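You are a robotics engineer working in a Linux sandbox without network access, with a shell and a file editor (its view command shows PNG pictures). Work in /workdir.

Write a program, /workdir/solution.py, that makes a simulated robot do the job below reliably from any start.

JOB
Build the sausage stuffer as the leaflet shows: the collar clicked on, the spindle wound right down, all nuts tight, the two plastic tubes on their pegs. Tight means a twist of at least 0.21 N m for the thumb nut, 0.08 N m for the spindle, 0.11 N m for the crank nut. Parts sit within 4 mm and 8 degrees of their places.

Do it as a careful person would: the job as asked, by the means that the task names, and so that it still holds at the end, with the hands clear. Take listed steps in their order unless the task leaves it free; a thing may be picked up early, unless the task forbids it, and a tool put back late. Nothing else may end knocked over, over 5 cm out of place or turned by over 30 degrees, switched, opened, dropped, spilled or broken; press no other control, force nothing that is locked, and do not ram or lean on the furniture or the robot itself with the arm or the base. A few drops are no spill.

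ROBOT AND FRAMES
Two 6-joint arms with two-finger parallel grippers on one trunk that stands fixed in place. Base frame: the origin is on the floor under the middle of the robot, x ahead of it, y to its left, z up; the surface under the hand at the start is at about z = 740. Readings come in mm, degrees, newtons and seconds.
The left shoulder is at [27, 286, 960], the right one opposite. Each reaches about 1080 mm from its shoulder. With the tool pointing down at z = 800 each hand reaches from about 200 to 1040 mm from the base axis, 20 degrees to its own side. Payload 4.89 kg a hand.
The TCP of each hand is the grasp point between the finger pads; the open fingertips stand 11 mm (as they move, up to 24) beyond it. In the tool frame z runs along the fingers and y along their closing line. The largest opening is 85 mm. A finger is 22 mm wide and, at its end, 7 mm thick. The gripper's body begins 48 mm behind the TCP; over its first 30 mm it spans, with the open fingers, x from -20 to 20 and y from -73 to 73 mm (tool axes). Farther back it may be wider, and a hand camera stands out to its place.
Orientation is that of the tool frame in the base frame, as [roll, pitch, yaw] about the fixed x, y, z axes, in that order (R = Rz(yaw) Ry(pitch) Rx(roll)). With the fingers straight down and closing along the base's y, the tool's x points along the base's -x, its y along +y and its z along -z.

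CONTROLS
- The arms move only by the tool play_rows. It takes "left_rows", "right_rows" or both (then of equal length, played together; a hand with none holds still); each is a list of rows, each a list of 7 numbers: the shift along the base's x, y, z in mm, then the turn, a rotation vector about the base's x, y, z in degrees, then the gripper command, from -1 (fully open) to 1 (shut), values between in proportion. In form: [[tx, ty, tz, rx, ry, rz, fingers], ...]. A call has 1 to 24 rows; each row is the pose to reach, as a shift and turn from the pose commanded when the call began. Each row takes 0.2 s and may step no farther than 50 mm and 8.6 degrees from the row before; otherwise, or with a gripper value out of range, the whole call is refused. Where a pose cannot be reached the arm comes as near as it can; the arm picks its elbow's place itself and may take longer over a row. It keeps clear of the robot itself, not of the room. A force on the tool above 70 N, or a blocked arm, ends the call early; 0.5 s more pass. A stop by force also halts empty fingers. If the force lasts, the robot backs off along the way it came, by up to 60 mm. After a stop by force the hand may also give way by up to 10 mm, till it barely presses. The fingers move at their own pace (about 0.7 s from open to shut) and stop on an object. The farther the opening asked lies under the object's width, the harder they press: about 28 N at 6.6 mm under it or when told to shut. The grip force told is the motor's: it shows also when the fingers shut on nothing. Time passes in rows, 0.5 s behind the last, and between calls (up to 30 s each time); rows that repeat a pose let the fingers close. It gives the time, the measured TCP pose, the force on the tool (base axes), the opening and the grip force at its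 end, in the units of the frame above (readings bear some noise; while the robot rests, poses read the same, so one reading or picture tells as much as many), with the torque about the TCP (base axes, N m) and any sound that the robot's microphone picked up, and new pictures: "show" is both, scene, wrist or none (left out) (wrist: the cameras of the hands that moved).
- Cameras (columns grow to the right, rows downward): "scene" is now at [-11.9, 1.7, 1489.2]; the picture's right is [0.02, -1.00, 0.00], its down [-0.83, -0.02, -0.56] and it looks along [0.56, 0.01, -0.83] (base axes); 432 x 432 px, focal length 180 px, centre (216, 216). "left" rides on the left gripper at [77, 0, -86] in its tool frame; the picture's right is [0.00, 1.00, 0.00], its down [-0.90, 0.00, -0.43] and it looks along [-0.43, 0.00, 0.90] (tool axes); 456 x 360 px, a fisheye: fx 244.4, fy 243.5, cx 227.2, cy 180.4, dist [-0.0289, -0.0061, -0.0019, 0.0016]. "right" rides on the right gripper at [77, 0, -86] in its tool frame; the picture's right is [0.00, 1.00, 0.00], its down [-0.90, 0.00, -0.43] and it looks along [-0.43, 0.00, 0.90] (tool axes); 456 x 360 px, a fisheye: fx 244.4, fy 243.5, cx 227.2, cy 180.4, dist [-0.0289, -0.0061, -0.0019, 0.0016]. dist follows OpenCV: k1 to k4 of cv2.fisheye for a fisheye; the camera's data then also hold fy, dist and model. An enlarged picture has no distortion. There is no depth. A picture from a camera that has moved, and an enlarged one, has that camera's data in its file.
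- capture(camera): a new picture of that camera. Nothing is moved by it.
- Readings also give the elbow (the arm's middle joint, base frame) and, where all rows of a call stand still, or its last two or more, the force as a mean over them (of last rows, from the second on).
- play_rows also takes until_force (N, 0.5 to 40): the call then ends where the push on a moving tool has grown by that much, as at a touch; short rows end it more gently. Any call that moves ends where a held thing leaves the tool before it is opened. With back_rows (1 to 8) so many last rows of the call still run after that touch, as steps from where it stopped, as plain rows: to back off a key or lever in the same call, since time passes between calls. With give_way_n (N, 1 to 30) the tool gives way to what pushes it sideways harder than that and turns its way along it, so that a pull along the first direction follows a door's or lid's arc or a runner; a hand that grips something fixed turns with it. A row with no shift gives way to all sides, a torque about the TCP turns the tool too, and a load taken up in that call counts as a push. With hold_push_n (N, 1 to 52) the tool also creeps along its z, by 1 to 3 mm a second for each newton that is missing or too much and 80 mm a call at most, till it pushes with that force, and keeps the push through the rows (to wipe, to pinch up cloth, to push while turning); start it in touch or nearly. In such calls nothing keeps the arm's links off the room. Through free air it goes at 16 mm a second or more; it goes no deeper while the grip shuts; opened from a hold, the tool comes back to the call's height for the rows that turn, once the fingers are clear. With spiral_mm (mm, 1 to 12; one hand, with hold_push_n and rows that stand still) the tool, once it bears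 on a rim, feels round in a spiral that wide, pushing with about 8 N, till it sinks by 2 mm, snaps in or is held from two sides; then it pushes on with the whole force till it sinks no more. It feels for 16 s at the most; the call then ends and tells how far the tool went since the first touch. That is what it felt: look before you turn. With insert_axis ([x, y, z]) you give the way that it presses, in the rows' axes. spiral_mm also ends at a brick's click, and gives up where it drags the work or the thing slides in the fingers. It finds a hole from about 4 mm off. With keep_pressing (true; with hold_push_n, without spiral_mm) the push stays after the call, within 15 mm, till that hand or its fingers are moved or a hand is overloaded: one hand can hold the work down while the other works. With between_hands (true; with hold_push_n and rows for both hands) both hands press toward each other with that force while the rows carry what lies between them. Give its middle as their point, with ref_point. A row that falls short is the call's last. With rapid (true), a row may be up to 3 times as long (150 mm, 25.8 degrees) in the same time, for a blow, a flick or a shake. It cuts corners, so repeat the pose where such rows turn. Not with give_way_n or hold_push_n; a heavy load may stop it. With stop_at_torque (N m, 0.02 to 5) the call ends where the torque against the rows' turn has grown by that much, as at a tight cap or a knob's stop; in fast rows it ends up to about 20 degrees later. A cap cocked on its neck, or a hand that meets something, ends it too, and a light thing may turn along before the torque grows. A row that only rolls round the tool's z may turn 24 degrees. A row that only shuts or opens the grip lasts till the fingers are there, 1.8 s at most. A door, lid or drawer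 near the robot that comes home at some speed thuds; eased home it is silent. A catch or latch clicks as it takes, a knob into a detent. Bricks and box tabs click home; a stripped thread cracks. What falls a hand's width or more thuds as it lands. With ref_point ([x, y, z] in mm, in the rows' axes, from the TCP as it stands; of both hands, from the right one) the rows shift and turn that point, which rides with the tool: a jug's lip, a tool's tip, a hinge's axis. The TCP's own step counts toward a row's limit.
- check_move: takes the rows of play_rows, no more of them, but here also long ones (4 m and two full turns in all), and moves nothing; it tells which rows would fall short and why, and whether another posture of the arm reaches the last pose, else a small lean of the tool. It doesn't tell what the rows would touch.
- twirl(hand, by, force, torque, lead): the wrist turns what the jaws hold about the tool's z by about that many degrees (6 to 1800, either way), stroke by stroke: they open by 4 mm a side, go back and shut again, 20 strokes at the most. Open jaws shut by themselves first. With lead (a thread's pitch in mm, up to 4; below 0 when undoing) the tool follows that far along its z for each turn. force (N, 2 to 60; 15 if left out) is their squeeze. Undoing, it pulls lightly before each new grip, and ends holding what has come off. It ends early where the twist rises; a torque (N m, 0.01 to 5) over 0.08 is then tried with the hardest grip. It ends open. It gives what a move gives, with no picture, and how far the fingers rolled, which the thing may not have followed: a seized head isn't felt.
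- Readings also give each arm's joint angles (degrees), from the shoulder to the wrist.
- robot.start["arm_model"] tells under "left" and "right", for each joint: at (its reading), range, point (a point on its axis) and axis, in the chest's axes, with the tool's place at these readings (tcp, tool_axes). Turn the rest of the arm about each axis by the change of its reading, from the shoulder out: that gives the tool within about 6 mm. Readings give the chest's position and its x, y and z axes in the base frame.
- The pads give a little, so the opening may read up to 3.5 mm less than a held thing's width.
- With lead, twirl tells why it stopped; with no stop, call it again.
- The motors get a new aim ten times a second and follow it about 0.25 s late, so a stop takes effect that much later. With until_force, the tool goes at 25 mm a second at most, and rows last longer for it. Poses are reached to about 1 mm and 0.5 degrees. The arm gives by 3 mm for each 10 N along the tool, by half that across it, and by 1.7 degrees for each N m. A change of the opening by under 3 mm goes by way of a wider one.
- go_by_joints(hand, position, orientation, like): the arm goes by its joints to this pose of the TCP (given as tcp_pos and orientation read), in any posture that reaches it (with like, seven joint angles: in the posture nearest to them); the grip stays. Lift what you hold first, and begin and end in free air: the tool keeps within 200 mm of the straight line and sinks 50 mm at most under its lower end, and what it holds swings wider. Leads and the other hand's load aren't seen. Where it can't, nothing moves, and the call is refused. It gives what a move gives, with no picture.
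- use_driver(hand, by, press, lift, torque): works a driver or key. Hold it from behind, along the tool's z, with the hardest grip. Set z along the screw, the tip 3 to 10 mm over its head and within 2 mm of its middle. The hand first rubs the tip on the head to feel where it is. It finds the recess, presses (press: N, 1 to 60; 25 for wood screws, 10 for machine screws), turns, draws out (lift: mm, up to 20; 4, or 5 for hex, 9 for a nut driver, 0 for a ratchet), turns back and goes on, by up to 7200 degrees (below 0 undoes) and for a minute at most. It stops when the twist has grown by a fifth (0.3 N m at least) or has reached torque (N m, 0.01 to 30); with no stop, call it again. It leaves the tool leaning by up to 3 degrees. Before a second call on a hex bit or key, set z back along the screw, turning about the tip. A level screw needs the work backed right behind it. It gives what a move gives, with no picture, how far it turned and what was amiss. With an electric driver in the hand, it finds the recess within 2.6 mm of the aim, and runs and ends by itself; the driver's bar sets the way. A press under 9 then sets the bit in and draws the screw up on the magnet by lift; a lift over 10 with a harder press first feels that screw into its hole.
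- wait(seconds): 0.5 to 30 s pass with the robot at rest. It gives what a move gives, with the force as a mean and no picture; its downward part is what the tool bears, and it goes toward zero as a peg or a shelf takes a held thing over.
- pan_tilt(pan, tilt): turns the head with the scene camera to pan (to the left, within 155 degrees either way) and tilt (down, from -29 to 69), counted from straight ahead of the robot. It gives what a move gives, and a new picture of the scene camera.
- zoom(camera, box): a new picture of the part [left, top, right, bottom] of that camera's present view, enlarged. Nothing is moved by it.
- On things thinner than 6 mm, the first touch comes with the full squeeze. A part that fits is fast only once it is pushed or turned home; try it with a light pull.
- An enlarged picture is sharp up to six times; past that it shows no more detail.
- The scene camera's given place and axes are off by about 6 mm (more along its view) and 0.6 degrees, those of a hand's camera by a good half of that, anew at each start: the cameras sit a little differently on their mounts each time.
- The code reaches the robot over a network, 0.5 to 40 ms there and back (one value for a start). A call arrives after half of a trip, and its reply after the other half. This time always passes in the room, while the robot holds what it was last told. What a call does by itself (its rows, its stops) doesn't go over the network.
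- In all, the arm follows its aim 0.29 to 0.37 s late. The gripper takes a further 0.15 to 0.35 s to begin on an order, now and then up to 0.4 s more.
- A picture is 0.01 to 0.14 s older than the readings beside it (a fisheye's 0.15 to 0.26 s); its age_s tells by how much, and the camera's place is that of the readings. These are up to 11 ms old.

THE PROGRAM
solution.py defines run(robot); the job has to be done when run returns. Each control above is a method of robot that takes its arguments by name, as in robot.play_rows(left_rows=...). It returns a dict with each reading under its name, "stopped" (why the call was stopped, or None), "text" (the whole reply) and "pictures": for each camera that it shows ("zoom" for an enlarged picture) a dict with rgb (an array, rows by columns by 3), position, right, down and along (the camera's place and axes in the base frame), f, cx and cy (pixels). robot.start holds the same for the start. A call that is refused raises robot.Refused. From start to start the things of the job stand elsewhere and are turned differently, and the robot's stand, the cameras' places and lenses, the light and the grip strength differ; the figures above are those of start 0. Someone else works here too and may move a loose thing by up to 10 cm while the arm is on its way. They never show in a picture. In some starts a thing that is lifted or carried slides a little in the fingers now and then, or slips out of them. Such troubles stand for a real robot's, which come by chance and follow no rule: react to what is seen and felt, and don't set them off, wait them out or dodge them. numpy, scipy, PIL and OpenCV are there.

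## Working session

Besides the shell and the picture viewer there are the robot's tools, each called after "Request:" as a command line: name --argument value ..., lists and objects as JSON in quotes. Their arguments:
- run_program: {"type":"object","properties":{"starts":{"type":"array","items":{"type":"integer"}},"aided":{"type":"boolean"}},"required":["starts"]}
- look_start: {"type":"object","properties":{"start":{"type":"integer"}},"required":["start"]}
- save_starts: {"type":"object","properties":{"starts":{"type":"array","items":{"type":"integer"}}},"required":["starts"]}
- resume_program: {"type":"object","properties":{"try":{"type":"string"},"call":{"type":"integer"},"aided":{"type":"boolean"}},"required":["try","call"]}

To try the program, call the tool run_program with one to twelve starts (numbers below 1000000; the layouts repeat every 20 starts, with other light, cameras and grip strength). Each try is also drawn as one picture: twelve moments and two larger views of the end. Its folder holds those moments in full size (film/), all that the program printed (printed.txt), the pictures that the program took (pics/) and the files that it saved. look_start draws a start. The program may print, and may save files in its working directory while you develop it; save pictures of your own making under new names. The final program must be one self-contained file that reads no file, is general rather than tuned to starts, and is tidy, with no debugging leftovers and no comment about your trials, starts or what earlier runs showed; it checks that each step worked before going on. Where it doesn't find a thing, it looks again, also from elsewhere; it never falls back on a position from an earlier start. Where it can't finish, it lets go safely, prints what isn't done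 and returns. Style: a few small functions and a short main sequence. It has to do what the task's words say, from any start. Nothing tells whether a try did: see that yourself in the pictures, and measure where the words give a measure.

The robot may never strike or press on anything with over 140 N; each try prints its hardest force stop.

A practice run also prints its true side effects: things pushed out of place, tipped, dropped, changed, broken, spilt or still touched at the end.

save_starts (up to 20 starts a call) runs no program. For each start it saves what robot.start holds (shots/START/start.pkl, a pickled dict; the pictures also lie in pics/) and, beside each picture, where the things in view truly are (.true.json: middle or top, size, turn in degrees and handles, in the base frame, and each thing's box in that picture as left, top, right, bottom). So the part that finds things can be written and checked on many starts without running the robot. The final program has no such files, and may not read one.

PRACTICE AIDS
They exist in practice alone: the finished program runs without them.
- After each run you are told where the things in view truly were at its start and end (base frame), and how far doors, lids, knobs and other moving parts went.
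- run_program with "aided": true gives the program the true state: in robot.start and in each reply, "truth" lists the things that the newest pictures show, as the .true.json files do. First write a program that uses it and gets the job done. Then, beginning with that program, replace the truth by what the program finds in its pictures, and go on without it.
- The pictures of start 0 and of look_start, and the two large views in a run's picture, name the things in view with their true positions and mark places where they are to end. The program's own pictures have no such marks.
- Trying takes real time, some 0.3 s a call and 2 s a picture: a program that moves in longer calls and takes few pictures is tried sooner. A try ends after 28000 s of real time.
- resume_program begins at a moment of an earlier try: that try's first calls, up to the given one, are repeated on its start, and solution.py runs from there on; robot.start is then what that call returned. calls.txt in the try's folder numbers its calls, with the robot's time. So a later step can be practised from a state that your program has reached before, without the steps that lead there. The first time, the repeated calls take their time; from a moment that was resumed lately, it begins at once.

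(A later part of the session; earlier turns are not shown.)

```bash
cd /workdir && cat src/c_vision.py src/d_finding.py
```

```text
# ---------------------------------------------------------------- measuring in pictures

def camera_pose(picture):
    axes = np.column_stack([picture["right"], picture["down"], picture["along"]])
    return pose_of(picture["position"], Rotation.from_matrix(axes).as_matrix())


class View:
    """An undistorted picture with its camera. `screens` are shapes that may stand in its way."""

    def __init__(self, picture, error=np.zeros(7), screens=()):
        self.picture, self.rgb, self.screens = picture, picture["rgb"], list(screens)
        self.centre = np.array([picture["cx"], picture["cy"]]) - 0.25
        self.correct(error)
        smooth = cv2.GaussianBlur(np.log(self.rgb.astype(np.float32) + 50), (0, 0), 0.8)
        self.slopes = [cv2.Sobel(smooth, cv2.CV_32F, *order, scale=1 / 8) for order in ((1, 0), (0, 1))]

    def correct(self, error):
        """Allows for the camera's error: a shift, a turn and a change of focal length in percent."""
        self.pose = camera_pose(self.picture) @ nudged(np.eye(4), error[:6])
        self.eye, self.f = self.pose[:3, 3], self.picture["f"] * (1 + error[6] / 100)

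    def project(self, points):
        local = (points - self.eye) @ self.pose[:3, :3]
        return self.centre + self.f * local[..., :2] / np.maximum(local[..., 2:], 1)

    def frames(self, pixels):
        return ((pixels > 3) & (pixels < np.array(self.rgb.shape[1::-1]) - 4)).all(-1)

    def shows(self, points, shapes):
        """Which points lie in the picture and are hidden by none of the (model, pose) shapes."""
        seen = self.frames(self.project(points))
        for model, pose in [*shapes, *self.screens]:
            if seen.any():
                seen[seen] = ~model.hides(pose, points[seen], self.eye)
        return seen

    def covered(self, shapes):
        """Which pixels the shapes cover."""
        covered = np.zeros(self.rgb.shape[:2], bool)
        for solid, pose in ((solid, pose) for model, pose in shapes for solid in model.solids):
            points = apply(pose @ solid.at, solid.skin)
            pixels = self.project(points)
            framed = self.frames(pixels)
            if framed.any():
                dots = np.zeros(covered.shape, np.uint8)
                dots[tuple(np.rint(pixels[framed, ::-1]).astype(int).T)] = 1
                grain = solid.spacing * self.f / np.median(norm(points[framed] - self.eye, axis=1))
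                covered |= cv2.dilate(dots, np.ones((2 * int(0.7 * grain) + 3,) * 2, np.uint8)) > 0
        return covered

    def normals(self, points, tangents):
        along = unit(self.project(points + 0.1 * tangents) - self.project(points))
        return np.stack([-along[..., 1], along[..., 0]], -1)

    def edge_strength(self, pixels, normals):
        """How strongly the picture changes across, and not along, lines with these normals."""
        gx, gy = (cv2.remap(slope, pixels.astype(np.float32), None, cv2.INTER_LINEAR) for slope in self.slopes)
        nx, ny = normals[:, None, None, 0], normals[:, None, None, 1]
        return np.maximum(norm(gx * nx + gy * ny, axis=-1) - norm(gy * nx - gx * ny, axis=-1), 0)

    def find_edges(self, points, tangents, reach):
        """For each point: the way that moves it across its edge, the way to the edge found (mm), and its weight."""
        pixels, normals = self.project(points), self.normals(points, tangents)
        local = (points - self.eye) @ self.pose[:3, :3]
        scale = local[:, 2] / self.f
        reach = max(reach / scale.mean(), 1.2)
        offsets = np.arange(-int(2.2 * reach) - 2, int(2.2 * reach) + 3)
        strength = self.edge_strength(pixels[:, None] + offsets[:, None] * normals[:, None], normals)
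        before, here, after = strength[:, :-2], strength[:, 1:-1], strength[:, 2:]
        merit = np.where((here > before) & (here >= after), here ** 2 / (here ** 2 + EDGE ** 2), 0)
        best = np.arange(len(points)), (merit * np.exp(-0.5 * (offsets[1:-1] / reach) ** 2)).argmax(1)
        fraction = 0.5 * (before - after)[best] / np.minimum((before - 2 * here + after)[best], -1e-9)
        gap = offsets[1:-1][best[1]] + fraction.clip(-0.5, 0.5)
        across = at_height(normals, -(normals * local[:, :2]).sum(1) / local[:, 2]) @ self.pose[:3, :3].T
        return across, gap * scale, merit[best] / (1 + (gap / reach) ** 2) ** 2


EDGE = 0.014
FREE = np.array([30, 30, 30, 30, 30, 30.0])
LEVEL = np.array([30, 30, 30, 0.01, 0.01, 30.0])


def visible_contour(model, pose, view, others=(), most=600):
    """The model's edge points that the view shows, in the model's own frame."""
    points, tangents = model.contour(pose, view.eye)
    chosen = np.flatnonzero(view.frames(view.project(points)))
    chosen = chosen[::len(chosen) // (2 * most) + 1]
    chosen = chosen[view.shows(points[chosen], [(model, pose), *others])]
    return apply(inv(pose), points[chosen]), tangents[chosen] @ pose[:3, :3]


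def visible_contours(model, pose, views, others=()):
    contours = [(view, *visible_contour(model, pose, view, others)) for view in views]
    return [contour for contour in contours if len(contour[1]) > 8]


def lever(points, across, pivot):
    """How a small shift (mm) and turn about the pivot (degrees) move the points across their edges."""
    return np.hstack([across, np.radians(np.cross(points - pivot, across))])


def fit(model, pose, views, others=(), slack=FREE, reaches=(3, 1.5, 0.8, 0.4), axes=np.eye(3)):
    """Moves a model onto the edges in the views; `slack` is how far it may stray along and about `axes`.

    Returns its pose and the share of its edges that were found.
    """
    start, support = pose, 0.0
    both = np.kron(np.eye(2), axes)
    stiffness = both @ np.diag(1 / slack ** 2) @ both.T
    for reach in reaches:
        contours = visible_contours(model, pose, views, others)
        for _ in range(3 if contours else 0):
            matrix, pull, weights = stiffness.copy(), stiffness @ step_to(pose, start), []
            for view, points, tangents in contours:
                points = apply(pose, points)
                across, gap, weight = view.find_edges(points, tangents @ pose[:3, :3].T, reach)
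                rows = lever(points, across, pose[:3, 3])
                matrix += rows.T * weight @ rows / reach ** 2
                pull += rows.T @ (weight * gap) / reach ** 2
                weights.append(weight)
            pose = nudged(pose, np.linalg.solve(matrix + 0.02 * np.eye(6) / reach ** 2, pull))
            support = np.concatenate(weights).mean()
    return pose, support


def calibrate(model, pose, views, slack=LEVEL):
    """Fits a thing's pose together with the error of the camera that took the views. Returns both."""
    start, error = pose, np.zeros(7)
    stiffness = 10 * np.diag(1 / np.r_[slack, 3, 3, 6, 0.4, 0.4, 0.4, 0.3] ** 2)
    for reach in (8, 5, 3, 2, 1, 0.7, 0.5):
        contours = visible_contours(model, pose, views)
        for _ in range(4):
            matrix, pull = stiffness.copy(), stiffness @ np.r_[step_to(pose, start), -error]
            for view, points, tangents in contours:
                points = apply(pose, points)
                across, gap, weight = view.find_edges(points, tangents @ pose[:3, :3].T, reach)
                local, sideways = apply(inv(view.pose), points), across @ view.pose[:3, :3]
                rows = np.column_stack([lever(points, across, pose[:3, 3]), -lever(local, sideways, 0),
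                                        (local * sideways)[:, :2].sum(1) / 100])
                matrix += rows.T * weight @ rows / reach ** 2
                pull += rows.T @ (weight * gap) / reach ** 2
            step = np.linalg.solve(matrix, pull)
            pose, error = nudged(pose, step[:6]), error + step[6:]
            for view in views:
                view.correct(error)
    return pose, error


# ---------------------------------------------------------------- finding things

MATERIALS = {  # mean and spread of brightness, redness and yellowness, against the table's white
    "white": ((-0.1, 0.02, 0.03), (0.28, 0.05, 0.06)), "wood": ((-0.4, 0.2, 0.32), (0.25, 0.05, 0.07)),
    "red": ((-0.85, 0.75, 0.1), (0.4, 0.25, 0.13)), "brass": ((-0.6, 0.3, 0.75), (0.5, 0.15, 0.2)),
    "blue": ((-0.75, -0.3, -0.35), (0.35, 0.14, 0.14)), "black": ((-1.35, 0.1, 0.12), (0.38, 0.12, 0.15)),
    "steel": ((-0.45, 0.07, 0.09), (0.45, 0.1, 0.14))}
DIRECTIONS = 8


def edge_clues(view):
    """For each direction, how much each pixel looks like a sharp edge that runs that way."""
    (gx, gy), edges = view.slopes, []
    for way in np.arange(DIRECTIONS) * np.pi / DIRECTIONS:
        nx, ny = np.float32([np.cos(way), np.sin(way)])
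        across, along = (np.sqrt(cv2.transform(slope * slope, np.ones((1, 3))))
                         for slope in (gx * nx + gy * ny, gy * nx - gx * ny))
        strength = np.maximum(across - along, 0)
        sharp = np.maximum(strength - 0.9 * cv2.GaussianBlur(strength, (0, 0), 2), 0) ** 2
        edges.append(cv2.GaussianBlur(sharp / (sharp + SHARP ** 2), (0, 0), 0.9))
    return 4 * (np.array(edges) - 0.5 * np.mean(edges, 0) - 0.12)


def colour_clues(rgb, white, bare):
    """For each material, how much more each pixel looks like it than like its surroundings."""
    def tones(picture):
        r, g, b = np.log((picture + np.float32(8)) / np.float32(white + 8)).transpose(2, 0, 1)
        return (r + g + b) / 3, r - g, g - b

    def likeness(mean, spread):
        return (1 + sum(((t - m) / s) ** 2 for t, m, s in zip(tone, mean, spread)) / 8) ** -5 / np.prod(spread)

    tone = tones(cv2.GaussianBlur(rgb, (0, 0), 0.7))
    around = cv2.resize(cv2.medianBlur(cv2.resize(rgb, None, fx=0.2, fy=0.2), 21), rgb.shape[1::-1])
    odds = {name: likeness(*material) for name, material in MATERIALS.items()}
    odds["steel"] = 0.7 * odds["steel"] + 0.25 * odds["white"] + 0.05 * odds["wood"]
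    usual = (0.4 * likeness(tones(around), (0.25, 0.05, 0.06)) + 0.5 * np.where(bare, odds["white"], odds["wood"])
             + 0.04 * sum(odds.values()))
    return 0.5 * np.log(np.array(list(odds.values())) / usual).clip(-2, 2).astype("f")


SHARP = 0.007


class Clues:
    """What speaks for and against an edge of each direction, and for each material, in each pixel of a view."""

    def __init__(self, view, white, grounds=(), shapes=()):
        self.view = view
        self.maps = np.concatenate([edge_clues(view), colour_clues(view.rgb, white, ~view.covered(grounds))])
        self.maps[:, [0, -1]] = self.maps[:, :, [0, -1]] = 0
        self.explain([*view.screens, *shapes])
        for ground in grounds:
            self.explain_edges(*ground)

    def explain(self, shapes):
        """Blanks what known things cover."""
        self.maps[:, self.view.covered(shapes)] = 0

    def explain_edges(self, model, pose):
        """Blanks the edges of a known thing on which others may stand."""
        points, tangents = visible_contour(model, pose, self.view, most=3000)
        points, tangents = apply(pose, points), tangents @ pose[:3, :3].T
        ends = np.rint(np.stack([self.view.project(points + way * tangents) for way in (-2, 2)], 1)).astype("i")
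        directions = self.directions(points, tangents)
        for way, edges in enumerate(self.maps[:DIRECTIONS]):
            near = list(ends[(directions - way + 1) % DIRECTIONS < 3])
            edges[(cv2.polylines(np.zeros(edges.shape, np.uint8), near, False, 1, 3) > 0) & (edges > 0)] = 0

    def directions(self, points, tangents):
        normals = self.view.normals(points, tangents)
        return np.rint(np.arctan2(normals[:, 1], normals[:, 0]) / np.pi * DIRECTIONS).astype(int) % DIRECTIONS

    def rate(self, model, poses, count):
        """How well the model fits the picture at each of some poses that are much alike."""
        view, typical = self.view, poses[len(poses) // 2]
        sight = unit(apply(inv(typical), view.eye) - model.middle)
        points, tangents, materials = sketch(model, tuple(np.rint(4 * sight)), count)
        directions = self.directions(apply(typical, points[:len(tangents)]), tangents @ typical[:3, :3].T)
        shares = np.bincount(directions)[directions] ** -0.6
        weights = np.r_[shares / shares.sum(), np.full(len(materials), 1 / len(materials))].astype("f")
        lens = np.array([[view.f, 0, view.centre[0] + 0.5], [0, view.f, view.centre[1] + 0.5], [0, 0, 1]])
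        matrices = (lens @ inv(view.pose)[:3] @ poses).astype("f").transpose(1, 0, 2)
        u, v, depth = matrices @ at_height(points, 1).T.astype("f")
        height, width = self.maps.shape[1:]
        column, row = (u / depth).clip(0, width - 1).astype("i"), (v / depth).clip(0, height - 1).astype("i")
        return self.maps.take((np.r_[directions, materials] * height + row) * width + column) @ weights


@functools.cache
def sketch(model, sight, count):
    """Some edge points with their directions and some surface points with their materials, seen from one side."""
    sight = unit(np.array(sight))
    eye = model.middle + 500 * sight

    def spread_out(points):
        chosen = np.random.default_rng(0).permutation(len(points))[:600]
        chosen = chosen[~model.hides(np.eye(4), points[chosen], eye)]
        cells = np.rint(np.cross(points[chosen], sight) / (1 + model.radius / 20))
        return chosen[np.sort(np.unique(cells, axis=0, return_index=True)[1])]

    points, tangents = model.contour(np.eye(4), eye)
    edge, skin = spread_out(points)[:count], spread_out(model.skin)[:count // 2]
    materials = [DIRECTIONS + list(MATERIALS).index(colour) for colour in model.colours[skin]]
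    return np.vstack([points[edge], model.skin[skin]]), tangents[edge], materials


def rate(model, poses, clues, count=120):
    return sum(clue.rate(model, poses, count) for clue in clues) / len(clues)


def coloured(model, pose, views, others, white):
    """Whether the views show the model's colours where it would be; steel mirrors anything and doesn't count."""
    votes, dyed = [0], np.flatnonzero(model.colours != "steel")
    for view in views if len(dyed) else ():
        chosen = dyed[::len(dyed) // 600 + 1]
        chosen = chosen[view.shows(apply(pose, model.skin[chosen]), [(model, pose), *others])]
        columns, rows = np.rint(view.project(apply(pose, model.skin[chosen]))).astype(int).T
        materials = [list(MATERIALS).index(colour) for colour in model.colours[chosen]]
        votes += list(colour_clues(view.rgb, white, True)[materials, rows, columns])
    return np.mean(votes) > -0.75


def resting(model, attitude):
    """The pose of a model in this attitude with its middle over the origin and its lowest point at its level."""
    return shift(*-apply(attitude, model.middle)[:2], -apply(attitude, model.skin)[:, 2].min()) @ attitude


def scan(model, attitudes, low, high, levels, clues, grain=4, count=8):
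    """The best places between two corners for a model that stands on one of the levels in one of the attitudes."""
    found = []
    tiles = [np.array_split(np.arange(a, b, grain), int((b - a) / 170) + 1) for a, b in zip(low, high)]
    for attitude in attitudes:
        rest = resting(model, attitude)
        for xs, ys in itertools.product(*tiles):
            places = np.stack(np.meshgrid(xs, ys, levels), -1).reshape(-1, 3)
            poses = np.tile(rest, (len(places), 1, 1))
            poses[:, :3, 3] += places
            likely = np.sort(np.argsort(rate(model, poses, clues, 14))[-len(poses) // 25:])
            poses, places = poses[likely], places[likely]
            scores = rate(model, poses, clues)
            for _ in range(2):
                best = scores.argmax()
                found.append((scores[best], poses[best].copy()))
                scores[np.abs(places - places[best]).max(1) < 17] = -9
    kept = []
    for _, pose in sorted(found, key=lambda entry: -entry[0]):
        if len(kept) < count and all(np.abs(apply(pose - other, model.skin[::50])).max() > 15 for other in kept):
            kept.append(pose)
    return kept


def climb(model, pose, clues, slack=np.array([3, 3, 3, 10, 10, 10])):
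    """Improves a pose by trying ever smaller changes. Returns its score and the pose."""
    random = np.random.default_rng(0)
    slack = slack * np.repeat([1, min(1, 25 / model.radius)], 3)
    for size in (1, 1, 1, 0.7, 0.7, 0.5, 0.3, 0.2):
        steps = size * slack * random.normal(size=(201, 6))
        steps[100] = 0
        poses = np.tile(pose, (len(steps), 1, 1))
        poses[:, :3, :3] = Rotation.from_rotvec(steps[:, 3:], degrees=True).as_matrix() @ pose[:3, :3]
        poses[:, :3, 3] += steps[:, :3] + (pose - poses)[:, :3, :3] @ model.middle
        scores = rate(model, poses, clues)
        pose = poses[scores.argmax()]
    return scores.max(), pose


def best_turn(detail, pose, views, others, angles):
    """The pose turned about its z so that a small detail of the thing lies on the most edges."""
    def evidence(turned):
        return sum((view.find_edges(apply(turned, points), tangents @ turned[:3, :3].T, 1)[2] - 0.3).sum()
                   for view, points, tangents in visible_contours(detail, turned, views, others))

    return max((pose @ turn("z", a) for a in angles), key=evidence)
```

```bash
cd /workdir && cat src/e_robot.py src/f_things.py
```

```text
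# ---------------------------------------------------------------- room to move

def fingertip(opening):
    """How far the fingertips stand beyond the TCP."""
    return np.sqrt(57 ** 2 - (opening / 2 - 5) ** 2) - 32.5


ACROSS = turn("xyz", 90, 0, 90)
WRIST = (block("black", 40, 84, 0, 0, -100, -48, spacing=4), rod("black", (38, -150), (38, -100), spacing=5),
         block("black", 24, 28, -43, 0, -122, -83, spacing=4))
HOUSING = Model(block("black", 60, 28, 65, 0, -112, -80, spacing=4))


@functools.cache
def gripper(opening):
    inner, tip = opening / 2, fingertip(opening)
    pad = [(inner, tip), (inner + 7, tip), (inner + 7, tip - 38), (inner, tip - 38)]
    back = [(inner + 6, tip - 6), (inner + 13.5, tip - 9), (inner + 13.5, tip - 38), (inner + 6, tip - 38)]
    links = [(inner, tip - 38), (inner + 18, tip - 36), (inner + 30, tip - 45), (max(inner + 30, 62), -64),
             (68, -92), (12, -92), (12, -48)]
    return Model(*WRIST, *(Solid("black", np.multiply(outline, (side, 1)), span=(-half, half), at=ACROSS, spacing=fine)
                           for outline, half, fine in ((pad, 11, 2), (back, 7.5, 3), (links, 19.5, 4))
                           for side in SIDES))


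class Terrain:
    """The height of the things on the table, in cells of 1 mm."""
    CORNER, SIZE = np.array([100, -900]), (1100, 1700)

    def __init__(self, shapes, table):
        self.heights, self.grown = np.zeros(self.SIZE, np.uint16), {}
        self.table = table
        for model, pose in shapes:
            points = apply(pose, model.skin)
            np.maximum.at(self.heights, self.cells(points), (10 * (points[:, 2] - table)).clip(0).astype(np.uint16))

    def cells(self, points):
        return tuple(np.rint(points[:, :2] - self.CORNER).astype(int).clip(0, np.subtract(self.SIZE, 1)).T)

    def room(self, points, margin):
        """How far the points could sink, with everything grown sideways by the margin."""
        if margin not in self.grown:
            kernel = cv2.getStructuringElement(cv2.MORPH_ELLIPSE if 2 < margin < 10 else cv2.MORPH_RECT,
                                               (2 * margin + 1,) * 2)
            self.grown[margin] = cv2.dilate(self.heights, kernel)
        return (points[:, 2] - self.table - self.grown[margin][self.cells(points)] / 10).min()


class Arm:
    """The joints of one arm."""
    SPARE = (10, 10, -1, 3, 10, 10, 6)
    BALL = 60 * unit(np.array([way for way in itertools.product((-1, 0, 1), repeat=3) if any(way)], float))

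    def __init__(self, start, name):
        chain, chest = start["arm_model"][name], pose_of(start["chest position"], np.transpose(start["chest axes"]))
        self.rest, self.limits = np.array(chain["at"]), np.array(chain["range"])
        self.points, self.axes = apply(chest, chain["point"]), np.array(chain["axis"]) @ chest[:3, :3].T
        self.tool = chest @ pose_of(chain["tcp"], np.transpose(chain["tool_axes"]))
        self.shoulder = self.points[0]

    def forward(self, joints):
        """The tool's pose, and a point and the axis of each joint."""
        carried, points, axes = np.eye(4), [], []
        for point, axis, change in zip(self.points, self.axes, joints - self.rest):
            points.append(apply(carried, point))
            axes.append(carried[:3, :3] @ axis)
            turned = cv2.Rodrigues(axis * np.radians(change))[0]
            carried = carried @ pose_of(point - turned @ point, turned)
        return carried @ self.tool, np.array(points), np.array(axes)

    def inverse(self, pose):
        """The joint angles for a pose, or None if it is not comfortably within reach."""
        joints = self.rest.copy()
        for _ in range(25):
            tool, points, axes = self.forward(joints)
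            error = step_to(tool, pose)
            if norm(error) < 0.2:
                joints[6] = (joints[6] + 180) % 360 - 180
                spare = np.minimum(joints - self.limits[:, 0], self.limits[:, 1] - joints)
                return joints if (spare >= self.SPARE).all() and 25 < joints[5] < 155 else None
            jacobian = np.hstack([np.radians(np.cross(axes, tool[:3, 3] - points)), axes]).T
            step = np.linalg.lstsq(jacobian, error, rcond=None)[0]
            joints += step * min(1, 25 / np.abs(step[:6]).max())
        return None

    def skin(self, joints):
        """Points round the forearm and the wrist."""
        tool, points, _ = self.forward(joints)
        points = np.vstack([points[3:6], apply(tool, (0, 0, -230))])
        middles = np.vstack([np.linspace(a, b, int(norm(b - a) / 40) + 2) for a, b in zip(points, points[1:])])
        return (middles[:, None] + self.BALL).reshape(-1, 3)


# ---------------------------------------------------------------- a hand

class Trouble(Exception):
    """Something did not go as planned."""


def between(start, end, pace=45.0, swing=8.0):
    """Poses that lead straight from one pose to another, in steps of at most `pace` mm and `swing` degrees."""
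    step = step_to(start, end)
    count = int(max(norm(step[:3]) / pace, norm(step[3:]) / swing)) + 1
    return [nudged(start, step * k / count) for k in range(1, count + 1)]


class Hand:
    """One arm with its gripper and its camera."""
    SIGHT = turn("y", -10)

    def __init__(self, robot, name):
        self.robot, self.name, self.side = robot, name, 1 if name == "left" else -1
        self.arm, self.lens = Arm(robot.start, name), robot.start["pictures"][name]
        self.read(robot.start)
        self.mount, self.error = inv(self.pose) @ camera_pose(self.lens), np.zeros(7)
        self.asked, self.white = self.opening, None
        self.load = self.grip = self.held = None
        self.snapped = False

    def read(self, reply):
        position, orientation, self.opening, self.force, self.joints = (
            np.array(reply[f"{self.name}_{key}"])[()]
            for key in ("tcp_pos", "orientation", "opening", "wrist_force", "joint angles"))
        self.pose = shift(*position) @ turn("xyz", *orientation)
        self.stopped, self.force = reply["stopped"], reply.get(f"{self.name}_mean force", self.force)
        if "heard" in reply["text"] and "snap" in reply["text"]:
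            self.snapped = True

    def rows(self, origin, poses):
        command = float(np.clip(1 - self.asked / 42.5, -1, 1))
        steps = np.array([step_to(origin, pose) for pose in poses])
        for before, step in zip(steps, steps[1:]):
            step[3:] = min(step[3:], step[3:] - 360 * unit(step[3:]), key=lambda turned: norm(turned - before[3:]))
        return {f"{self.name}_rows": [[*step.tolist(), command] for step in steps]}

    def reaches(self, poses):
        """Whether the robot itself agrees that the arm can go through the poses."""
        some = poses[::-(len(poses) // 24 + 1)][::-1]
        try:
            return "fall short" not in self.robot.check_move(**self.rows(self.pose, some))["text"]
        except self.robot.Refused:
            return False

    def play(self, poses, **options):
        """Goes through the poses, and tells whether it got to the last."""
        origin = self.pose
        for first in range(0, len(poses), 24):
            batch = poses[first:first + 24]
            self.read(self.robot.play_rows(**self.rows(origin, batch), **options))
            if self.load and abs(self.opening - self.held) > min(5, 0.6 * self.held):
                self.load.last_seen, self.load = self.pose @ self.load.in_hand, None
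                raise Trouble("it has slipped out of the fingers")
            if self.stopped:
                return False
            if "hold_push_n" not in options and norm(step_to(self.pose, batch[-1])) > 8:
                raise Trouble(f"the {self.name} hand fell short of its aim")
            origin = batch[-1]
        return True

    def move(self, goal, pace=45.0, **options):
        return self.play(between(self.pose, goal, pace), **options)

    def slide(self, way, pace, **options):
        return self.move(shift(*way) @ self.pose, pace, **options)

    def press(self, way, force, rows=6, **options):
        self.play([self.pose] * rows, hold_push_n=force, insert_axis=unit(way).tolist(), **options)

    def roll(self, joint, **options):
        """Turns the tool about its own axis until the last joint reads so."""
        change = joint - self.joints[6]
        steps = np.linspace(0, change, int(abs(change) / 20) + 2)[1:]
        return self.play([self.pose @ turn("z", a) for a in steps], **options)

    def twirl(self, **options):
        """Turns what the fingers hold, stroke by stroke. Returns how far, and whether it has become tight."""
        reply = self.robot.twirl(hand=self.name, **options)
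        self.read(reply)
        self.asked = self.opening
        return float(reply["fingers rolled"]), "rose to the torque" in (self.stopped or "")

    def settle(self, goal, point=np.zeros(3), axis=None):
        """Corrects the pose until a point of the tool lies on the line through its goal along the axis."""
        axis = goal[:3, 2] if axis is None else axis
        for attempt in range(6):
            miss = apply(goal, point) - apply(self.pose, point)
            askew = norm(step_to(self.pose, goal)[3:]) > 0.45 + 0.1 * attempt
            if not askew and norm(np.cross(miss, axis)) < 0.4 + 0.05 * attempt and abs(miss @ axis) < 2:
                return
            self.follow(between(self.pose, goal if askew else shift(*miss) @ self.pose, 8))

    def follow(self, poses):
        if not self.play(poses):
            raise Trouble(f"the {self.name} hand was stopped: {self.stopped}")

    def fingers(self, opening):
        self.asked = opening
        self.play([self.pose] * 2)

    def skin(self, pose):
        """Points on the gripper and on what it holds."""
        skins = [gripper(round(self.opening)).skin, HOUSING.skin]
        if self.load:
            skins.append(apply(self.load.in_hand, self.load.model.skin))
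        return apply(pose, np.vstack(skins)[::5])

    def route(self, goal, terrain, *then):
        """Poses that lead up, across and down to the goal, clear of the terrain; None if there are none.

        The arm must also be able to go on through the poses `then`.
        """
        for height in min(self.pose[2, 3], goal[2, 3]) + np.arange(0, 400, 20):
            ends = [shift(z=max(height - pose[2, 3], 0)) @ pose for pose in (self.pose, goal)]
            if min(terrain.room(self.skin(pose), 20) for pose in ends) < 12:
                continue
            first, last = (self.arm.inverse(pose) for pose in ends)
            if last is None:
                return None
            first = self.joints if first is None else first
            postures = np.linspace(first, last, int(np.abs(last - first).max() / 1.5) + 2)
            across = [self.arm.forward(joints)[0] for joints in postures]
            if all(terrain.room(np.vstack([self.skin(pose), self.arm.skin(joints)]), 20) > 11
                   for pose, joints in zip(across[::2], postures[::2])):
                route = [*between(self.pose, ends[0]), *thinned(across), *between(ends[1], goal)]
                return [*route, goal, goal] if self.reaches([*route, *then]) else None
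        return None

    def travel(self, goal, terrain):
        route = self.route(goal, terrain)
        if route is None:
            raise Trouble(f"the {self.name} hand finds no way")
        self.follow(route)

    def vantage(self, point, distance, bearing, tilt):
        """The pose from which the camera sees the point past the fingers, looking along the bearing."""
        axes = turn("z", bearing) @ turn("y", -tilt) @ DOWN @ inv(self.SIGHT)
        return shift(*point) @ axes @ shift(*(-self.mount[:3, 3] - distance * self.SIGHT[:3, 2]))

    def view(self, point, radius):
        """An enlarged picture of what lies within the radius of the point."""
        lens, local = self.lens, apply(inv(self.pose @ self.mount), point)
        off_axis = np.radians(angle(local, UP))
        bent = off_axis * np.polyval([*lens["dist"][::-1], 1], off_axis ** 2)
        size = np.array(lens["rgb"].shape[1::-1])
        half = np.clip(lens["f"] * np.arctan(radius / norm(local)), size[0] / 12, size[1] / 2)
        middle = np.clip([lens["cx"], lens["cy"]] + lens["f"] * bent * unit(local[:2]), half, size - half)
        picture = self.robot.zoom(camera=self.name, box=[*(middle - half), *(middle + half)])["pictures"]["zoom"]
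        screens = [(gripper(round(self.opening)), self.pose)]
        if self.load:
            screens.append((self.load.model, self.pose @ self.load.in_hand))
        return View({**picture, "position": apply(self.pose, self.mount[:3, 3])}, self.error, screens)


def thinned(poses):
    """As few of the poses as keep each step within what a row may take."""
    kept = poses[:1]
    for pose, following in zip(poses[1:], poses[2:]):
        if len(between(kept[-1], following)) > 1:
            kept.append(pose)
    return kept + poses[-1:]


# ---------------------------------------------------------------- the parts, their grips and their places

ROUND = range(0, 360, 15)
UPRIGHT = np.eye(4)
BOTH = (0, 180)


@dataclasses.dataclass(eq=False)
class Grip:
    """The tool's pose on a part, the opening that it comes with and the part's width there."""
    pose: np.ndarray
    opening: float
    width: float
    cost: float
    firm: bool      # whether it will do for putting the part in
    grope: float    # how much farther a shallow grip goes, unless the fingertips meet the ground

    @property
    def holding(self):
        return max(self.width - 9, 0)

    @property
    def parting(self):
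        return min(self.width + 7, 85)


def grips(width, point, depths, leans=(0,), spins=(0,), flips=(0,), cost=0.0, firm=True, about=UPRIGHT, aside=0.0):
    """Grips whose fingertips reach so deep beyond a point of the part, leaned about the line on which they close."""
    axes = [about @ turn("z", spin) @ shift(*point) @ turn("y", lean) @ turn("z", flip) @ DOWN
            for lean in leans for spin in spins for flip in flips]
    return [Grip(pose @ shift(aside, 0, depth - fingertip(width)), min(width + gap, 85), width,
                 cost + more + 1.5 * rank, firm, np.clip(5 - depth, 0, 4))
            for rank, depth in enumerate(depths) for pose in axes for gap, more in ((14, 0), (7, 1.5))]


def leaned(width, point, most=105, cost=6.0, firm=False, **options):
    """Second-best grips, down to one with a corner of the pads, for a part that has fallen or is hard to get at."""
    holds = ((0, 5), (7, 4), (-7, 4), (9, 2), (-9, 2), (10.5, -0.5), (-10.5, -0.5))
    return [grip for aside, depth in holds for grip in
            grips(width, point, [depth], range(-most, most + 1, 15), cost=cost + 5 - depth, firm=firm, aside=aside,
                  **options)]


def tipped(*degrees, axis="y"):
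    return [turn(axis, degree) for degree in degrees]


@dataclasses.dataclass(eq=False)
class Thing:
    name: str
    model: Model
    pose: np.ndarray = None


@dataclasses.dataclass(eq=False)
class Part(Thing):
    side: int = 1                   # the board on which to look first, and the hand that puts it in
    home: np.ndarray = None         # its holder on that board
    rests: list = (UPRIGHT,)        # the ways in which it may lie, the best first
    topples: list = ()              # ways in which it can be let go to fall upright
    turns: tuple = ROUND            # turns about its z that leave it the same
    grips: list = ()
    host: Thing = None              # the thing that guides it
    seat: np.ndarray = None         # its place, from the host's axis and the table; it goes in along its -z
    entry: float = 0.0              # how far from its place it first meets the others
    drop: float = 0.0               # how far above its place the fingers let it go, or its thread begins
    pitch: float = 0.0
    torque: float = 0.0
    sag: float = 0.0                # how far it may tilt until the next part holds it
    in_hand: np.ndarray = None
    last_seen: np.ndarray = None
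    tries: int = 0                  # how often it has been offered to its place since it was gripped
    fast: bool = False              # whether it has clicked or become tight
    placed: bool = False


def leaflet_parts(base):
    """The parts in the order of the leaflet."""
    def plastic_tube(name, model, width, side):
        return Part(name, model, side=-1, rests=tipped(0, -98), host=base, seat=shift(-68, 73 * side, DECK),
                    entry=15.5, grips=grips(width, (0, 0, 84.7), [26]) + leaned(width, (0, 0, 54), firm=True))

    barrel = Part("barrel", BARREL, rests=tipped(0, 90), turns=(0,), host=base, seat=shift(z=DECK), entry=16.5,
                  grips=grips(3.5, (0, 44, 84.7), [28], spins=ROUND, flips=BOTH))
    piston = Part("piston", PISTON, home=shift(112.7, 74.4, 8), rests=tipped(0, -111), host=barrel,
                  seat=shift(z=20), entry=81, grips=grips(15.7, (0, 0, 91.6), [26]) + leaned(15.7, (0, 0, 58)))
    bridge = Part("bridge", BRIDGE, side=-1, rests=tipped(0, 90, 180), turns=BOTH, host=base, seat=shift(z=141.2),
                  topples=tipped(40, -40) + tipped(60, -60, axis="x"), entry=30,
                  grips=[grip for y in range(-60, 61, 20) for grip in
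                         grips(29.8, (y, 0, 11.7), (9.5, 7, 5), spins=[90], cost=abs(y) / 15)]
                  + grips(26.8, (0, 0, 18.8), [6], spins=range(0, 180, 30), cost=6)
                  + leaned(29.8, (65, 0, 5.85), 180, spins=(90, 270), cost=9)
                  + grips(11.7, (0, 0, 0), [4], flips=BOTH, cost=9, firm=False, about=shift(0, 30, 5.85) @ ACROSS))
    spindle = Part("spindle", SPINDLE, side=-1, rests=tipped(0, -83), host=bridge, seat=shift(z=113.6),
                   entry=46.6, drop=46.6, pitch=12, torque=0.2,
                   grips=grips(29.3, (0, 0, 75), [12]) + leaned(29.3, (0, 0, 68), 135))
    return [
        barrel,
        Part("steel tube", STEEL_TUBE, home=shift(-47.5, -106, 26) @ SPOUTWARD, rests=tipped(-95, 0),
             host=barrel, seat=shift(-49.5, 0, 34) @ SPOUTWARD, entry=22,
             grips=grips(20, (0, 0, 50), [6.5], [90], flips=BOTH) + leaned(20, (0, 0, 55), 120, flips=BOTH)),
        Part("fork", FORK, home=shift(21, -85.7, 8), rests=tipped(90, 0), turns=BOTH, host=base,
             seat=shift(-57.65, 0, DECK), entry=20,
             grips=grips(58.8, (0, 0, 57.6), [12]) + leaned(58.8, (0, 0, 44), 120, firm=True)),
        piston,
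        Part("seal", SEAL, host=barrel, seat=shift(z=27.4), entry=73.5, drop=72,
             grips=grips(8.5, (0, 37.4, 7.8), [5], flips=BOTH) + leaned(8.5, (0, 37.4, 4), 30, flips=BOTH)),
        Part("seal plate", PLATE, rests=tipped(0, 180), topples=tipped(45, 60, 70), host=piston, seat=shift(z=37),
             entry=74.5, drop=18.5, grips=grips(27.7, (0, 0, 17.8), [9]) + leaned(27.7, (0, 0, 14), 30)
             + leaned(77.2, (0, 0, 1.35), 180, cost=9)),
        Part("collar", COLLAR, rests=tipped(0, -90), topples=tipped(30), host=piston, seat=shift(z=55), entry=56.5,
             drop=5, grips=grips(26.6, (0, 0, 13.6), (8, 6)) + leaned(26.6, (0, 0, 6.8))),
        *(Part("spacer", SPACER, side=-1, home=shift(125.3, 76.7 + 27.5 * side, 8), rests=tipped(-90, 0),
               host=base, seat=shift(0, ROD_Y * side, DECK), entry=155.3,
               grips=grips(15.8, (0, 0, 124.7), [28]) + leaned(15.8, (0, 0, 85), firm=True)
               + leaned(15.8, (0, 0, 62), cost=8, firm=True)) for side in SIDES),
        bridge,
        *(Part("washer", WASHER, side=-1, home=shift(-19.5, 76.7 + 27.5 * side, 16), host=base,
               seat=shift(0, ROD_Y * side, 153), entry=18.5, drop=3.5,
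               grips=grips(21, (0, 0, 2.9), (4.9, 1.4)) + leaned(21, (0, 0, 1.5), 30)) for side in SIDES),
        *(Part("thumb nut", THUMB_NUT, side=-1, rests=tipped(0, -35, -90, 180), host=base,
               seat=shift(0, ROD_Y * side, 155.9), entry=15.5, drop=7, pitch=1, torque=0.32,
               grips=grips(29.4, (0, 0, 14.6), (9, 7)) + leaned(29.4, (0, 0, 9.6), 180)) for side in SIDES),
        spindle,
        Part("crank", CRANK, side=-1, rests=tipped(0, 90, -90, axis="x") + tipped(-154), turns=(0,), host=spindle,
             topples=tipped(-40) + tipped(30, -30, axis="x"), seat=shift(z=188.6) @ turn("z", -90), entry=11.6, sag=7,
             grips=grips(26.6, (0, 0, 11.5), (9, 7), flips=BOTH) + grips(24, (25, 0, 11.5), (9, 7), flips=BOTH, cost=2)
             + leaned(24, (25, 0, 6), 180, flips=BOTH)
             + grips(17.8, (0, 0, 34), [12], spins=range(0, 360, 30), cost=6, firm=False, about=shift(60.2))
             + leaned(17.8, (0, 0, 34), spins=(90, 270), cost=9, about=shift(60.2))),
        Part("crank nut", CRANK_NUT, side=-1, rests=tipped(0, -90, 180), topples=tipped(30), host=spindle,
             seat=shift(z=200.1), entry=11.2, drop=7, pitch=1, torque=0.17,
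             grips=grips(25.9, (0, 0, 15.8), (12, 9)) + leaned(25.9, (0, 0, 8), 180)),
        plastic_tube("white tube", WHITE_TUBE, 14.8, 1),
        plastic_tube("black tube", BLACK_TUBE, 10.1, -1)]


SEARCH_ORDER = (BARREL, PISTON, SEAL, PLATE, STEEL_TUBE, FORK, COLLAR, BRIDGE, CRANK, SPACER, BLACK_TUBE, THUMB_NUT,
                CRANK_NUT, WASHER, WHITE_TUBE, SPINDLE)
```

```bash
cd /workdir && cat src/g_bench.py src/h_choosing.py
```

```text
# ---------------------------------------------------------------- what stands where

TABLE = 740.0
FLAT = np.array([3, 3, 0, 0, 0, 10])
ON_TABLE = np.array([30, 30, 0.01, 0.01, 0.01, 30])
CLUTTER = Model(block("white", 700, 1300, 0, 0, 135, 140, spacing=12))
BODY, SPOUT = (Model(solid) for solid in BARREL.solids)
SEEN = 0.3


def spun(rest, angles=ROUND):
    return [turn("z", a) @ rest for a in angles]


def overturned(rest):
    return rest[2, 2] < -0.6


def best_place(model, attitudes, middle, reach, levels, clues, grain, slack):
    candidates = scan(model, attitudes, middle[:2] - reach, middle[:2] + reach, levels, clues, grain)
    return max((climb(model, pose, clues, slack) for pose in candidates), key=lambda found: found[0])


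def whiteness(views):
    return np.percentile(np.vstack([view.rgb[::4, ::4].reshape(-1, 3) for view in views]), 80, axis=0)


class Bench:
    """The hands and all that is known of the table."""

    def __init__(self, robot):
        self.robot, self.table = robot, TABLE
        self.hands = {1: Hand(robot, "left"), -1: Hand(robot, "right")}
        self.base, self.leaflet = Thing("base", BASE), Thing("leaflet", LEAFLET)
        self.boards = {1: Thing("left board", LEFT_BOARD), -1: Thing("right board", RIGHT_BOARD)}
        self.unseen = Thing("what has not been seen yet", CLUTTER, shift(600, 0, TABLE))
        self.parts = leaflet_parts(self.base)

    def shapes(self, *without):
        things = [self.base, self.leaflet, *self.boards.values(), *self.parts]
        return [(thing.model, thing.pose) for thing in things if thing.pose is not None and thing not in without]

    def terrain(self, *without):
        unseen = [] if self.unseen.pose is None else [(self.unseen.model, self.unseen.pose)]
        return Terrain(self.shapes(*without) + unseen, self.table)

    def park(self, hand):
        goal = shift(400, 520 * hand.side, self.table + 350) @ DOWN
        if norm(step_to(hand.pose, goal)) > 10:
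            hand.travel(goal, self.terrain())

    def use(self, side):
        self.park(self.hands[-side])
        return self.hands[side]

    def side_of(self, point, usual):
        """The side of the hand that works at a point: near the base, the usual one."""
        return 1 if point[1] - self.base.pose[1, 3] + 110 * usual > 0 else -1

    def holder(self):
        return next((hand for hand in self.hands.values() if hand.load), None)

    def look(self, hand, point, radius, distance, bearing, tilt):
        """A view of the point from about this distance, bearing and tilt; None if the arm cannot get there."""
        terrain, natural = self.terrain(), heading(point - hand.arm.shoulder)
        offset = (bearing - natural + 180) % 360 - 180
        for share, farther, lean in itertools.product((1, 0.75, 0.5, 0.25, 0), (0, 50, -50, 100), (0, 10, -10, 20)):
            pose = hand.vantage(point, distance + farther, natural + share * offset, tilt + lean)
            if terrain.room(hand.skin(pose), 20) > 12 and hand.arm.inverse(pose) is not None:
                if route := hand.route(pose, terrain):
                    hand.follow(route)
                    return hand.view(point, radius)
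        return None

    def looks(self, hand, point, radius, stands):
        return [view for stand in stands if (view := self.look(hand, point, radius, *stand))]

    def look_around(self, hand, point, radius, tilt, asides=(-45, 45)):
        """Views of what lies within the radius of the point, from as many of several sides as are within reach."""
        natural = heading(point - hand.arm.shoulder)
        return self.looks(hand, point, radius, [(185 + radius, natural + aside, tilt) for aside in
                                                sorted(asides, reverse=bool(hand.joints[6] < 0))])

    def clues(self, hand, views, *without):
        grounds = [(thing.model, thing.pose) for thing in (self.base, *self.boards.values()) if thing.pose is not None]
        shapes = self.shapes(self.base, *self.boards.values(), *without) + [(Model(*BASE.solids[1:]), self.base.pose)]
        return [Clues(view, hand.white, grounds, shapes) for view in views]

    def overlook(self):
        """Finds the base and the leaflet with the head camera."""
        def zoom(point, half):
            middle = View(self.robot.capture(camera="scene")["pictures"]["scene"]).project(point)
            return View(self.robot.zoom(camera="scene", box=[*(middle - half), *(middle + half)])["pictures"]["zoom"])

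        middle = np.array([600, -50, self.table])
        wide = zoom(middle, 125)
        clues = [Clues(wide, whiteness([wide]))]
        _, pose = best_place(BASE, spun(UPRIGHT, range(0, 360, 10)), middle, (280, 400), [self.table], clues, 8, FLAT)
        close = [Clues(zoom(apply(pose, BASE.middle), 50), whiteness([wide]))]
        _, self.base.pose = max((climb(BASE, pose @ turn("z", a), close, FLAT) for a in (0, 90, 180, 270)),
                                key=lambda found: found[0])
        clues[0].explain(self.shapes())
        _, self.leaflet.pose = best_place(LEAFLET, spun(UPRIGHT, range(-12, 13, 3)), self.base.pose[:3, 3] + (300, 0, 0),
                                          (150, 250), [self.table], clues, 6, FLAT)

    def calibrate(self, hand):
        """Measures the hand camera's error, the base and the leaflet in views from all round."""
        middle, rough = self.base.pose[:3, 3] + 40 * UP, self.base.pose
        stands = np.array([(400, 50, 25), (300, 0, 40), (380, -30, 10), (330, -70, 38), (400, -130, 20)])
        views = self.looks(hand, middle, 135, stands * (1, hand.side, 1))
        hand.white = whiteness(views)
        clues = [Clues(view, hand.white) for view in views[::2]]
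        _, pose = best_place(BASE, [shift(*-rough[:3, 3]) @ rough @ turn("z", a) for a in (0, 180)], middle, 30,
                             [self.table], clues, 3, FLAT)
        self.base.pose, hand.error = calibrate(BASE, pose, views)
        self.table = self.base.pose[2, 3]
        self.leaflet.pose, _ = fit(LEAFLET, shift(*(self.base.pose - rough)[:3, 3]) @ self.leaflet.pose, views,
                                   self.shapes(self.leaflet), ON_TABLE, (15, 8, 5, 3))

    def survey(self, hand):
        """Finds the board on this hand's side and the parts on and round it."""
        board, middle = self.boards[hand.side], self.base.pose[:3, 3] + (-10, 285 * hand.side, 10)
        views = self.looks(hand, middle, 310, [(520, bearing * hand.side, 28) for bearing in (-45, 30, 105)])
        _, pose = best_place(board.model, spun(UPRIGHT, range(-12, 13, 3)), middle, 120, [self.table],
                             [Clues(view, hand.white, (), self.shapes()) for view in views], 5, FLAT)
        board.pose, _ = fit(board.model, pose, views, self.shapes(), ON_TABLE, (5, 3, 1.5, 0.8))
        clues = self.clues(hand, views)
        for part in sorted(self.parts, key=lambda part: SEARCH_ORDER.index(part.model)):
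            if part.side == hand.side:
                home = None if part.home is None else board.pose @ part.home
                rests = [rest for rest in part.rests if not overturned(rest)]
                self.find(part, rests, views, clues, board.pose[:3, 3] + (40, 0, 0), (280, 330), home)
                for clue in clues:
                    clue.explain([(part.model, part.pose)])

    def find(self, part, rests, views, clues, middle, reach, home=None):
        """Looks for a part in its holder, and else anywhere within reach of the middle, in one of the rests."""
        model, score = BODY if part.model is BARREL else part.model, -np.inf
        if home is not None:
            score, pose = climb(model, home, clues, np.array([1, 1, 1, 2, 2, 2]))
        for rest in rests if score < 0.15 else ():
            if score < 1.9:
                same = abs(rest[2, 2]) > 0.999 and (model is BODY or part.turns is ROUND)
                span = 180 if abs(rest[2, 2]) > 0.999 and 180 in part.turns else 360
                attitudes = spun(rest, [0] if same else np.arange(0, span, min(15, 550 / model.radius)))
                found = best_place(model, attitudes, middle, reach, self.table + np.array([0, 8, 16]), clues,
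                                   3 if same else 5, np.array([3, 3, 3, 10, 10, 10]))
                score, pose = found if found[0] > score else (score, pose)
        part.pose, _ = fit(model, pose, views, self.shapes(part), reaches=(2, 1.2, 0.8))
        if model is BODY:
            part.pose = best_turn(SPOUT, part.pose, views, [*self.shapes(part), (BODY, part.pose)], range(0, 360, 4))

    def search(self, part, last_seen):
        """Finds one likely place for a lost part after another: near where it was, then all over the table."""
        regions = [(last_seen, 130), (self.boards[part.side].pose, 300), (self.base.pose, 200),
                   (self.boards[-part.side].pose, 300)]
        for pose, reach in regions:
            part.pose, middle = None, np.r_[pose[:2, 3], self.table + 10]
            hand = self.use(self.side_of(middle, part.side))
            if views := self.look_around(hand, middle, reach + 20, 28, (-70, 0, 70)):
                self.find(part, part.rests, views, self.clues(hand, views), middle, reach)
                yield [part.pose]

    def measure(self, hand, part, views, guesses):
        """Fits the part to close views, starting from some guesses at its pose. Tells whether it is there."""
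        others, clues = self.shapes(part), self.clues(hand, views, part)
        fits = [fit(part.model, pose, views, others) for pose in guesses]
        if max(support for _, support in fits) < 0.5:
            fits.append(fit(part.model, climb(part.model, guesses[0], clues)[1], views, others))
        pose, support = max(fits, key=lambda found: found[1])
        if len(guesses) == 1 and abs(pose[2, 2]) > 0.9 and overturned(part.rests[-1]):
            pivot = shift(z=part.model.skin[:, 2].mean())
            turned_over = fit(part.model, pose @ pivot @ turn("y", 180) @ inv(pivot), views, others)
            pose, support = max([(pose, support), turned_over], key=lambda found: found[1] + 0.02 * found[0][2, 2])
        among_others = norm((pose - self.base.pose)[:2, 3]) < 110
        if (support > SEEN and coloured(part.model, pose, views, others, hand.white)
                and (among_others or rate(part.model, pose[None], clues)[0] > 0.2)):
            part.pose = pose
            return True
        return False

    def follow_base(self, hand):
        """Finds the base anew, with all that has been built on it."""
        before, built = self.base.pose, [part for part in self.parts if part.placed]
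        views = self.look_around(hand, before[:3, 3], 260, 28, (-70, 0, 70))
        clues = [Clues(view, hand.white) for view in views]
        _, pose = best_place(BASE, spun(shift(*-before[:3, 3]) @ before, range(-60, 61, 6)), before[:3, 3], 130,
                             [self.table], clues, 5, FLAT)
        shapes = [(part.model, pose @ inv(before) @ part.pose) for part in built]
        self.base.pose, _ = fit(BASE, pose, views, shapes, ON_TABLE)
        for part in built:
            part.pose = self.base.pose @ inv(before) @ part.pose


# ---------------------------------------------------------------- choosing grips and places

MARGINS = (1, 2, 3, 5, 8, 12)
SPINS = spun(UPRIGHT)


@dataclasses.dataclass(eq=False)
class Place:
    """A pose for a part, the way out of it, and the heights at which the part enters it and is let go."""
    pose: np.ndarray
    out: np.ndarray
    entry: float
    drop: float
    cost: float = 0.0
    final: bool = True
    drawback: callable = float      # works out a further cost

    def above(self, height):
        return shift(*height * self.out) @ self.pose

    def height(self, pose):
        return (pose - self.pose)[:3, 3] @ self.out

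    def misfit(self, pose):
        """How far a pose lies beside the way in (mm) and is tilted (degrees)."""
        return norm(np.cross((pose - self.pose)[:3, 3], self.out)), angle(pose[:3, 2], self.pose[:3, 2])


def seats(bench, part):
    """The part's place on the thing that guides it, in all the turns that leave it the same."""
    host, front = part.host, heading(bench.base.pose[:, 0])
    period = {BASE: 360, BARREL: 360, SPINDLE: 90}.get(host.model, 1)
    front += (heading(host.pose[:, 0]) - front + period / 2) % period - period / 2
    axis = apply(host.pose, (0, 0, host.model.middle[2]))
    seat = shift(*axis[:2], bench.table) @ turn("z", front) @ part.seat
    return [Place(seat @ turn("z", a), seat[:3, 2], part.entry, part.drop) for a in part.turns]


def free_spots(bench, part):
    """A few spots on the boards with room for the part, and how awkward each is."""
    points = np.vstack([apply(pose, model.skin) for model, pose in bench.shapes(part)])
    standing = KDTree(points[points[:, 2] > bench.table + 10, :2])
    radius, found = min(part.model.radius, 45), []
    grid = list(itertools.product(np.arange(radius - 150, 150 - radius, 8), np.arange(radius - 130, 130 - radius, 8), [8]))
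    spots = np.vstack([apply(board.pose, grid) for board in bench.boards.values()])
    room = standing.query(spots[:, :2])[0] - 0.5 * radius
    costs = 3 * np.log(60 / room.clip(1, 60)) + (np.abs(spots[:, 0] - 560) - 100).clip(0) / 15
    costs += 3 * (part.side * (spots[:, 1] - bench.base.pose[1, 3]) < 0) + np.abs(spots[:, 1]) / 500
    for k in np.argsort(costs):
        if room[k] > 3 and len(found) < 4 and all(norm(spots[k] - spot) > 70 for spot, _ in found):
            found.append((spots[k], costs[k]))
    return found


def drawback(bench, terrain, part, pose):
    """Whether there is room for the part to lie so, and how hard it then is to pick it up from its top end."""
    if terrain.room(apply(pose, part.model.skin[::3]), 5) < -1:
        return np.inf
    if pose[2, 2] > 0.2:
        return 0
    hand, middle = bench.hands[bench.side_of(pose[:3, 3], part.side)], apply(pose, part.model.middle) + 10 * UP
    tools = [shift(*middle) @ turn("z", heading(pose[:, 2])) @ turn("y", 40) @ turn("z", flip) @ DOWN @ shift(z=-24)
             for flip in BOTH]
    return min(12, *(crowding(terrain, tool, 40, 25) + strain(hand, terrain, tool, 60 * UP) for tool in tools))


def sidings(bench, part):
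    """Places where the part can be put down for a while, to be out of the way or to be gripped anew."""
    places, spots, terrain = [], free_spots(bench, part), bench.terrain(part)
    flips = spun(UPRIGHT, BOTH if part.turns is BOTH else [0])
    for rest in (rest for rest in [*part.rests, *part.topples] if not overturned(rest)):
        lying, cost = resting(part.model, rest), 10 + angle(rest[2, :3], part.rests[0][2, :3]) / 10
        for (spot, awkward), spin, flip in itertools.product(spots, SPINS, flips):
            pose = shift(*spot) @ spin @ lying @ flip
            places.append(Place(pose, UP, 5, 5, cost + awkward, False,
                                functools.cache(functools.partial(drawback, bench, terrain, part, pose))))
    return places


def with_slack(part, places):
    """The places, and those that allow it also with the part let go higher up, in case it has slid in the fingers."""
    slacks = {True: (0, 3, 6) if part.drop and not part.pitch else (0,), False: (0, 5, 15)}
    return [dataclasses.replace(place, entry=max(place.entry, place.drop + slack), drop=place.drop + slack,
                                cost=place.cost + slack * (1 if place.final else 3))
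            for place in places for slack in slacks[place.final]]


@functools.cache
def swept(wide, narrow):
    """Points on the gripper at a wide opening and on its fingertips at a narrow one, and the room that each needs."""
    tips = gripper(narrow).skin
    skin = np.vstack([tips[tips[:, 2] > fingertip(narrow) - 1], gripper(wide).skin[::2], HOUSING.skin])
    return skin, np.outer(np.clip(-skin[:, 2] / 10, 0, 8), UP)


def leaning(tool):
    tilt = math.degrees(math.acos(max(min(-tool[2, 2], 1), -1)))
    return (tilt / 40) ** 2 + 10 * tool[2, 1] ** 2 if tilt < 95 else np.inf


def grounding(terrain, tool, width):
    """A quick, rough test of whether the gripper would meet anything."""
    skin, needed = swept(round(width), round(width))
    return 0 if terrain.room(apply(tool, skin[::13]) - needed[::13], 2) > -1 else np.inf


def crowding(terrain, tool, wide, narrow):
    """How close the gripper comes to anything beside it, at this pose and on the straight way to it: 0 at best."""
    skin, needed = swept(round(wide), round(narrow))
    points = apply(tool, skin) - needed
    if tool[2, 2] > -0.99:
        points = np.vstack([points, *(points[::3] - back * tool[:3, 2] for back in (8, 20, 40))])
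    cramped = bisect.bisect(MARGINS, False, key=lambda margin: terrain.room(points, margin) < 0.4)
    return 3 * np.log(MARGINS[-1] / MARGINS[cramped - 1]) if cramped else np.inf


def strain(hand, terrain, tool, way):
    """How little the arm likes a pose, and to back away from it by the way: 0 at best."""
    postures = [hand.arm.inverse(end) for end in (tool, shift(*way) @ tool)]
    if any(joints is None for joints in postures) or terrain.room(hand.arm.skin(postures[0]), 12) < 5:
        return np.inf
    return (postures[0][6] / 90) ** 2


def destinations(hand, terrain, grip, in_hand, places):
    """The places, best first, for a part that is held so."""
    to_tool = inv(in_hand)
    return best_first([(place.above(place.drop) @ to_tool, place) for place in places if grip.firm or not place.final],
                      lambda tool, place: place.cost + leaning(tool),
                      lambda tool, place: grounding(terrain, tool, grip.parting),
                      lambda tool, place: place.drawback(),
                      lambda tool, place: crowding(terrain, tool, grip.parting, grip.width),
                      lambda tool, place: strain(hand, terrain, tool, (place.entry - place.drop + 20) * place.out))


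def approaches(hand, terrain, part, places):
    """The ways, best first, in which the hand can grip the part and bring it to one of the places."""
    least = [min((place.cost for place in places if firm or not place.final), default=np.inf) for firm in (0, 1)]

    @functools.cache
    def onward(grip):
        return next(destinations(hand, terrain, grip, inv(grip.pose), places), (None, np.inf))[1] - least[grip.firm]

    twins = [part.pose @ turn("z", a) for a in part.turns]
    return best_first([(twin @ grip.pose, grip) for twin in twins for grip in part.grips],
                      lambda tool, grip: grip.cost + leaning(tool) + least[grip.firm],
                      lambda tool, grip: grounding(terrain, tool, grip.opening),
                      lambda tool, grip: onward(grip),
                      lambda tool, grip: crowding(terrain, tool, grip.opening, grip.width),
                      lambda tool, grip: strain(hand, terrain, tool, 60 * UP))


def squared(part):
    """The pose of a round part, turned about its axis so that its x points as far up as it can."""
    if part.turns is not ROUND:
        return part.pose
    return part.pose @ turn("z", heading(part.pose[2, :2] + 0.02 * part.pose[0, :2]))


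def loose_near(bench, part, poses, reach):
    """The other loose parts within reach of this one at some poses, the nearest first."""
    tree = KDTree(np.vstack([apply(pose, part.model.skin[::10]) for pose in poses]))
    gaps = {other: tree.query(apply(other.pose, other.model.skin[::10]))[0].min()
            for other in bench.parts if other is not part and not other.placed and other.pose is not None}
    return sorted((other for other in gaps if gaps[other] < reach), key=gaps.get)


def in_the_way(bench, part):
    seat = seats(bench, part)[0]
    return loose_near(bench, part, [seat.pose, seat.above(seat.entry + 18)], 12)


def neighbours(bench, part):
    return loose_near(bench, part, [part.pose], 70)
```

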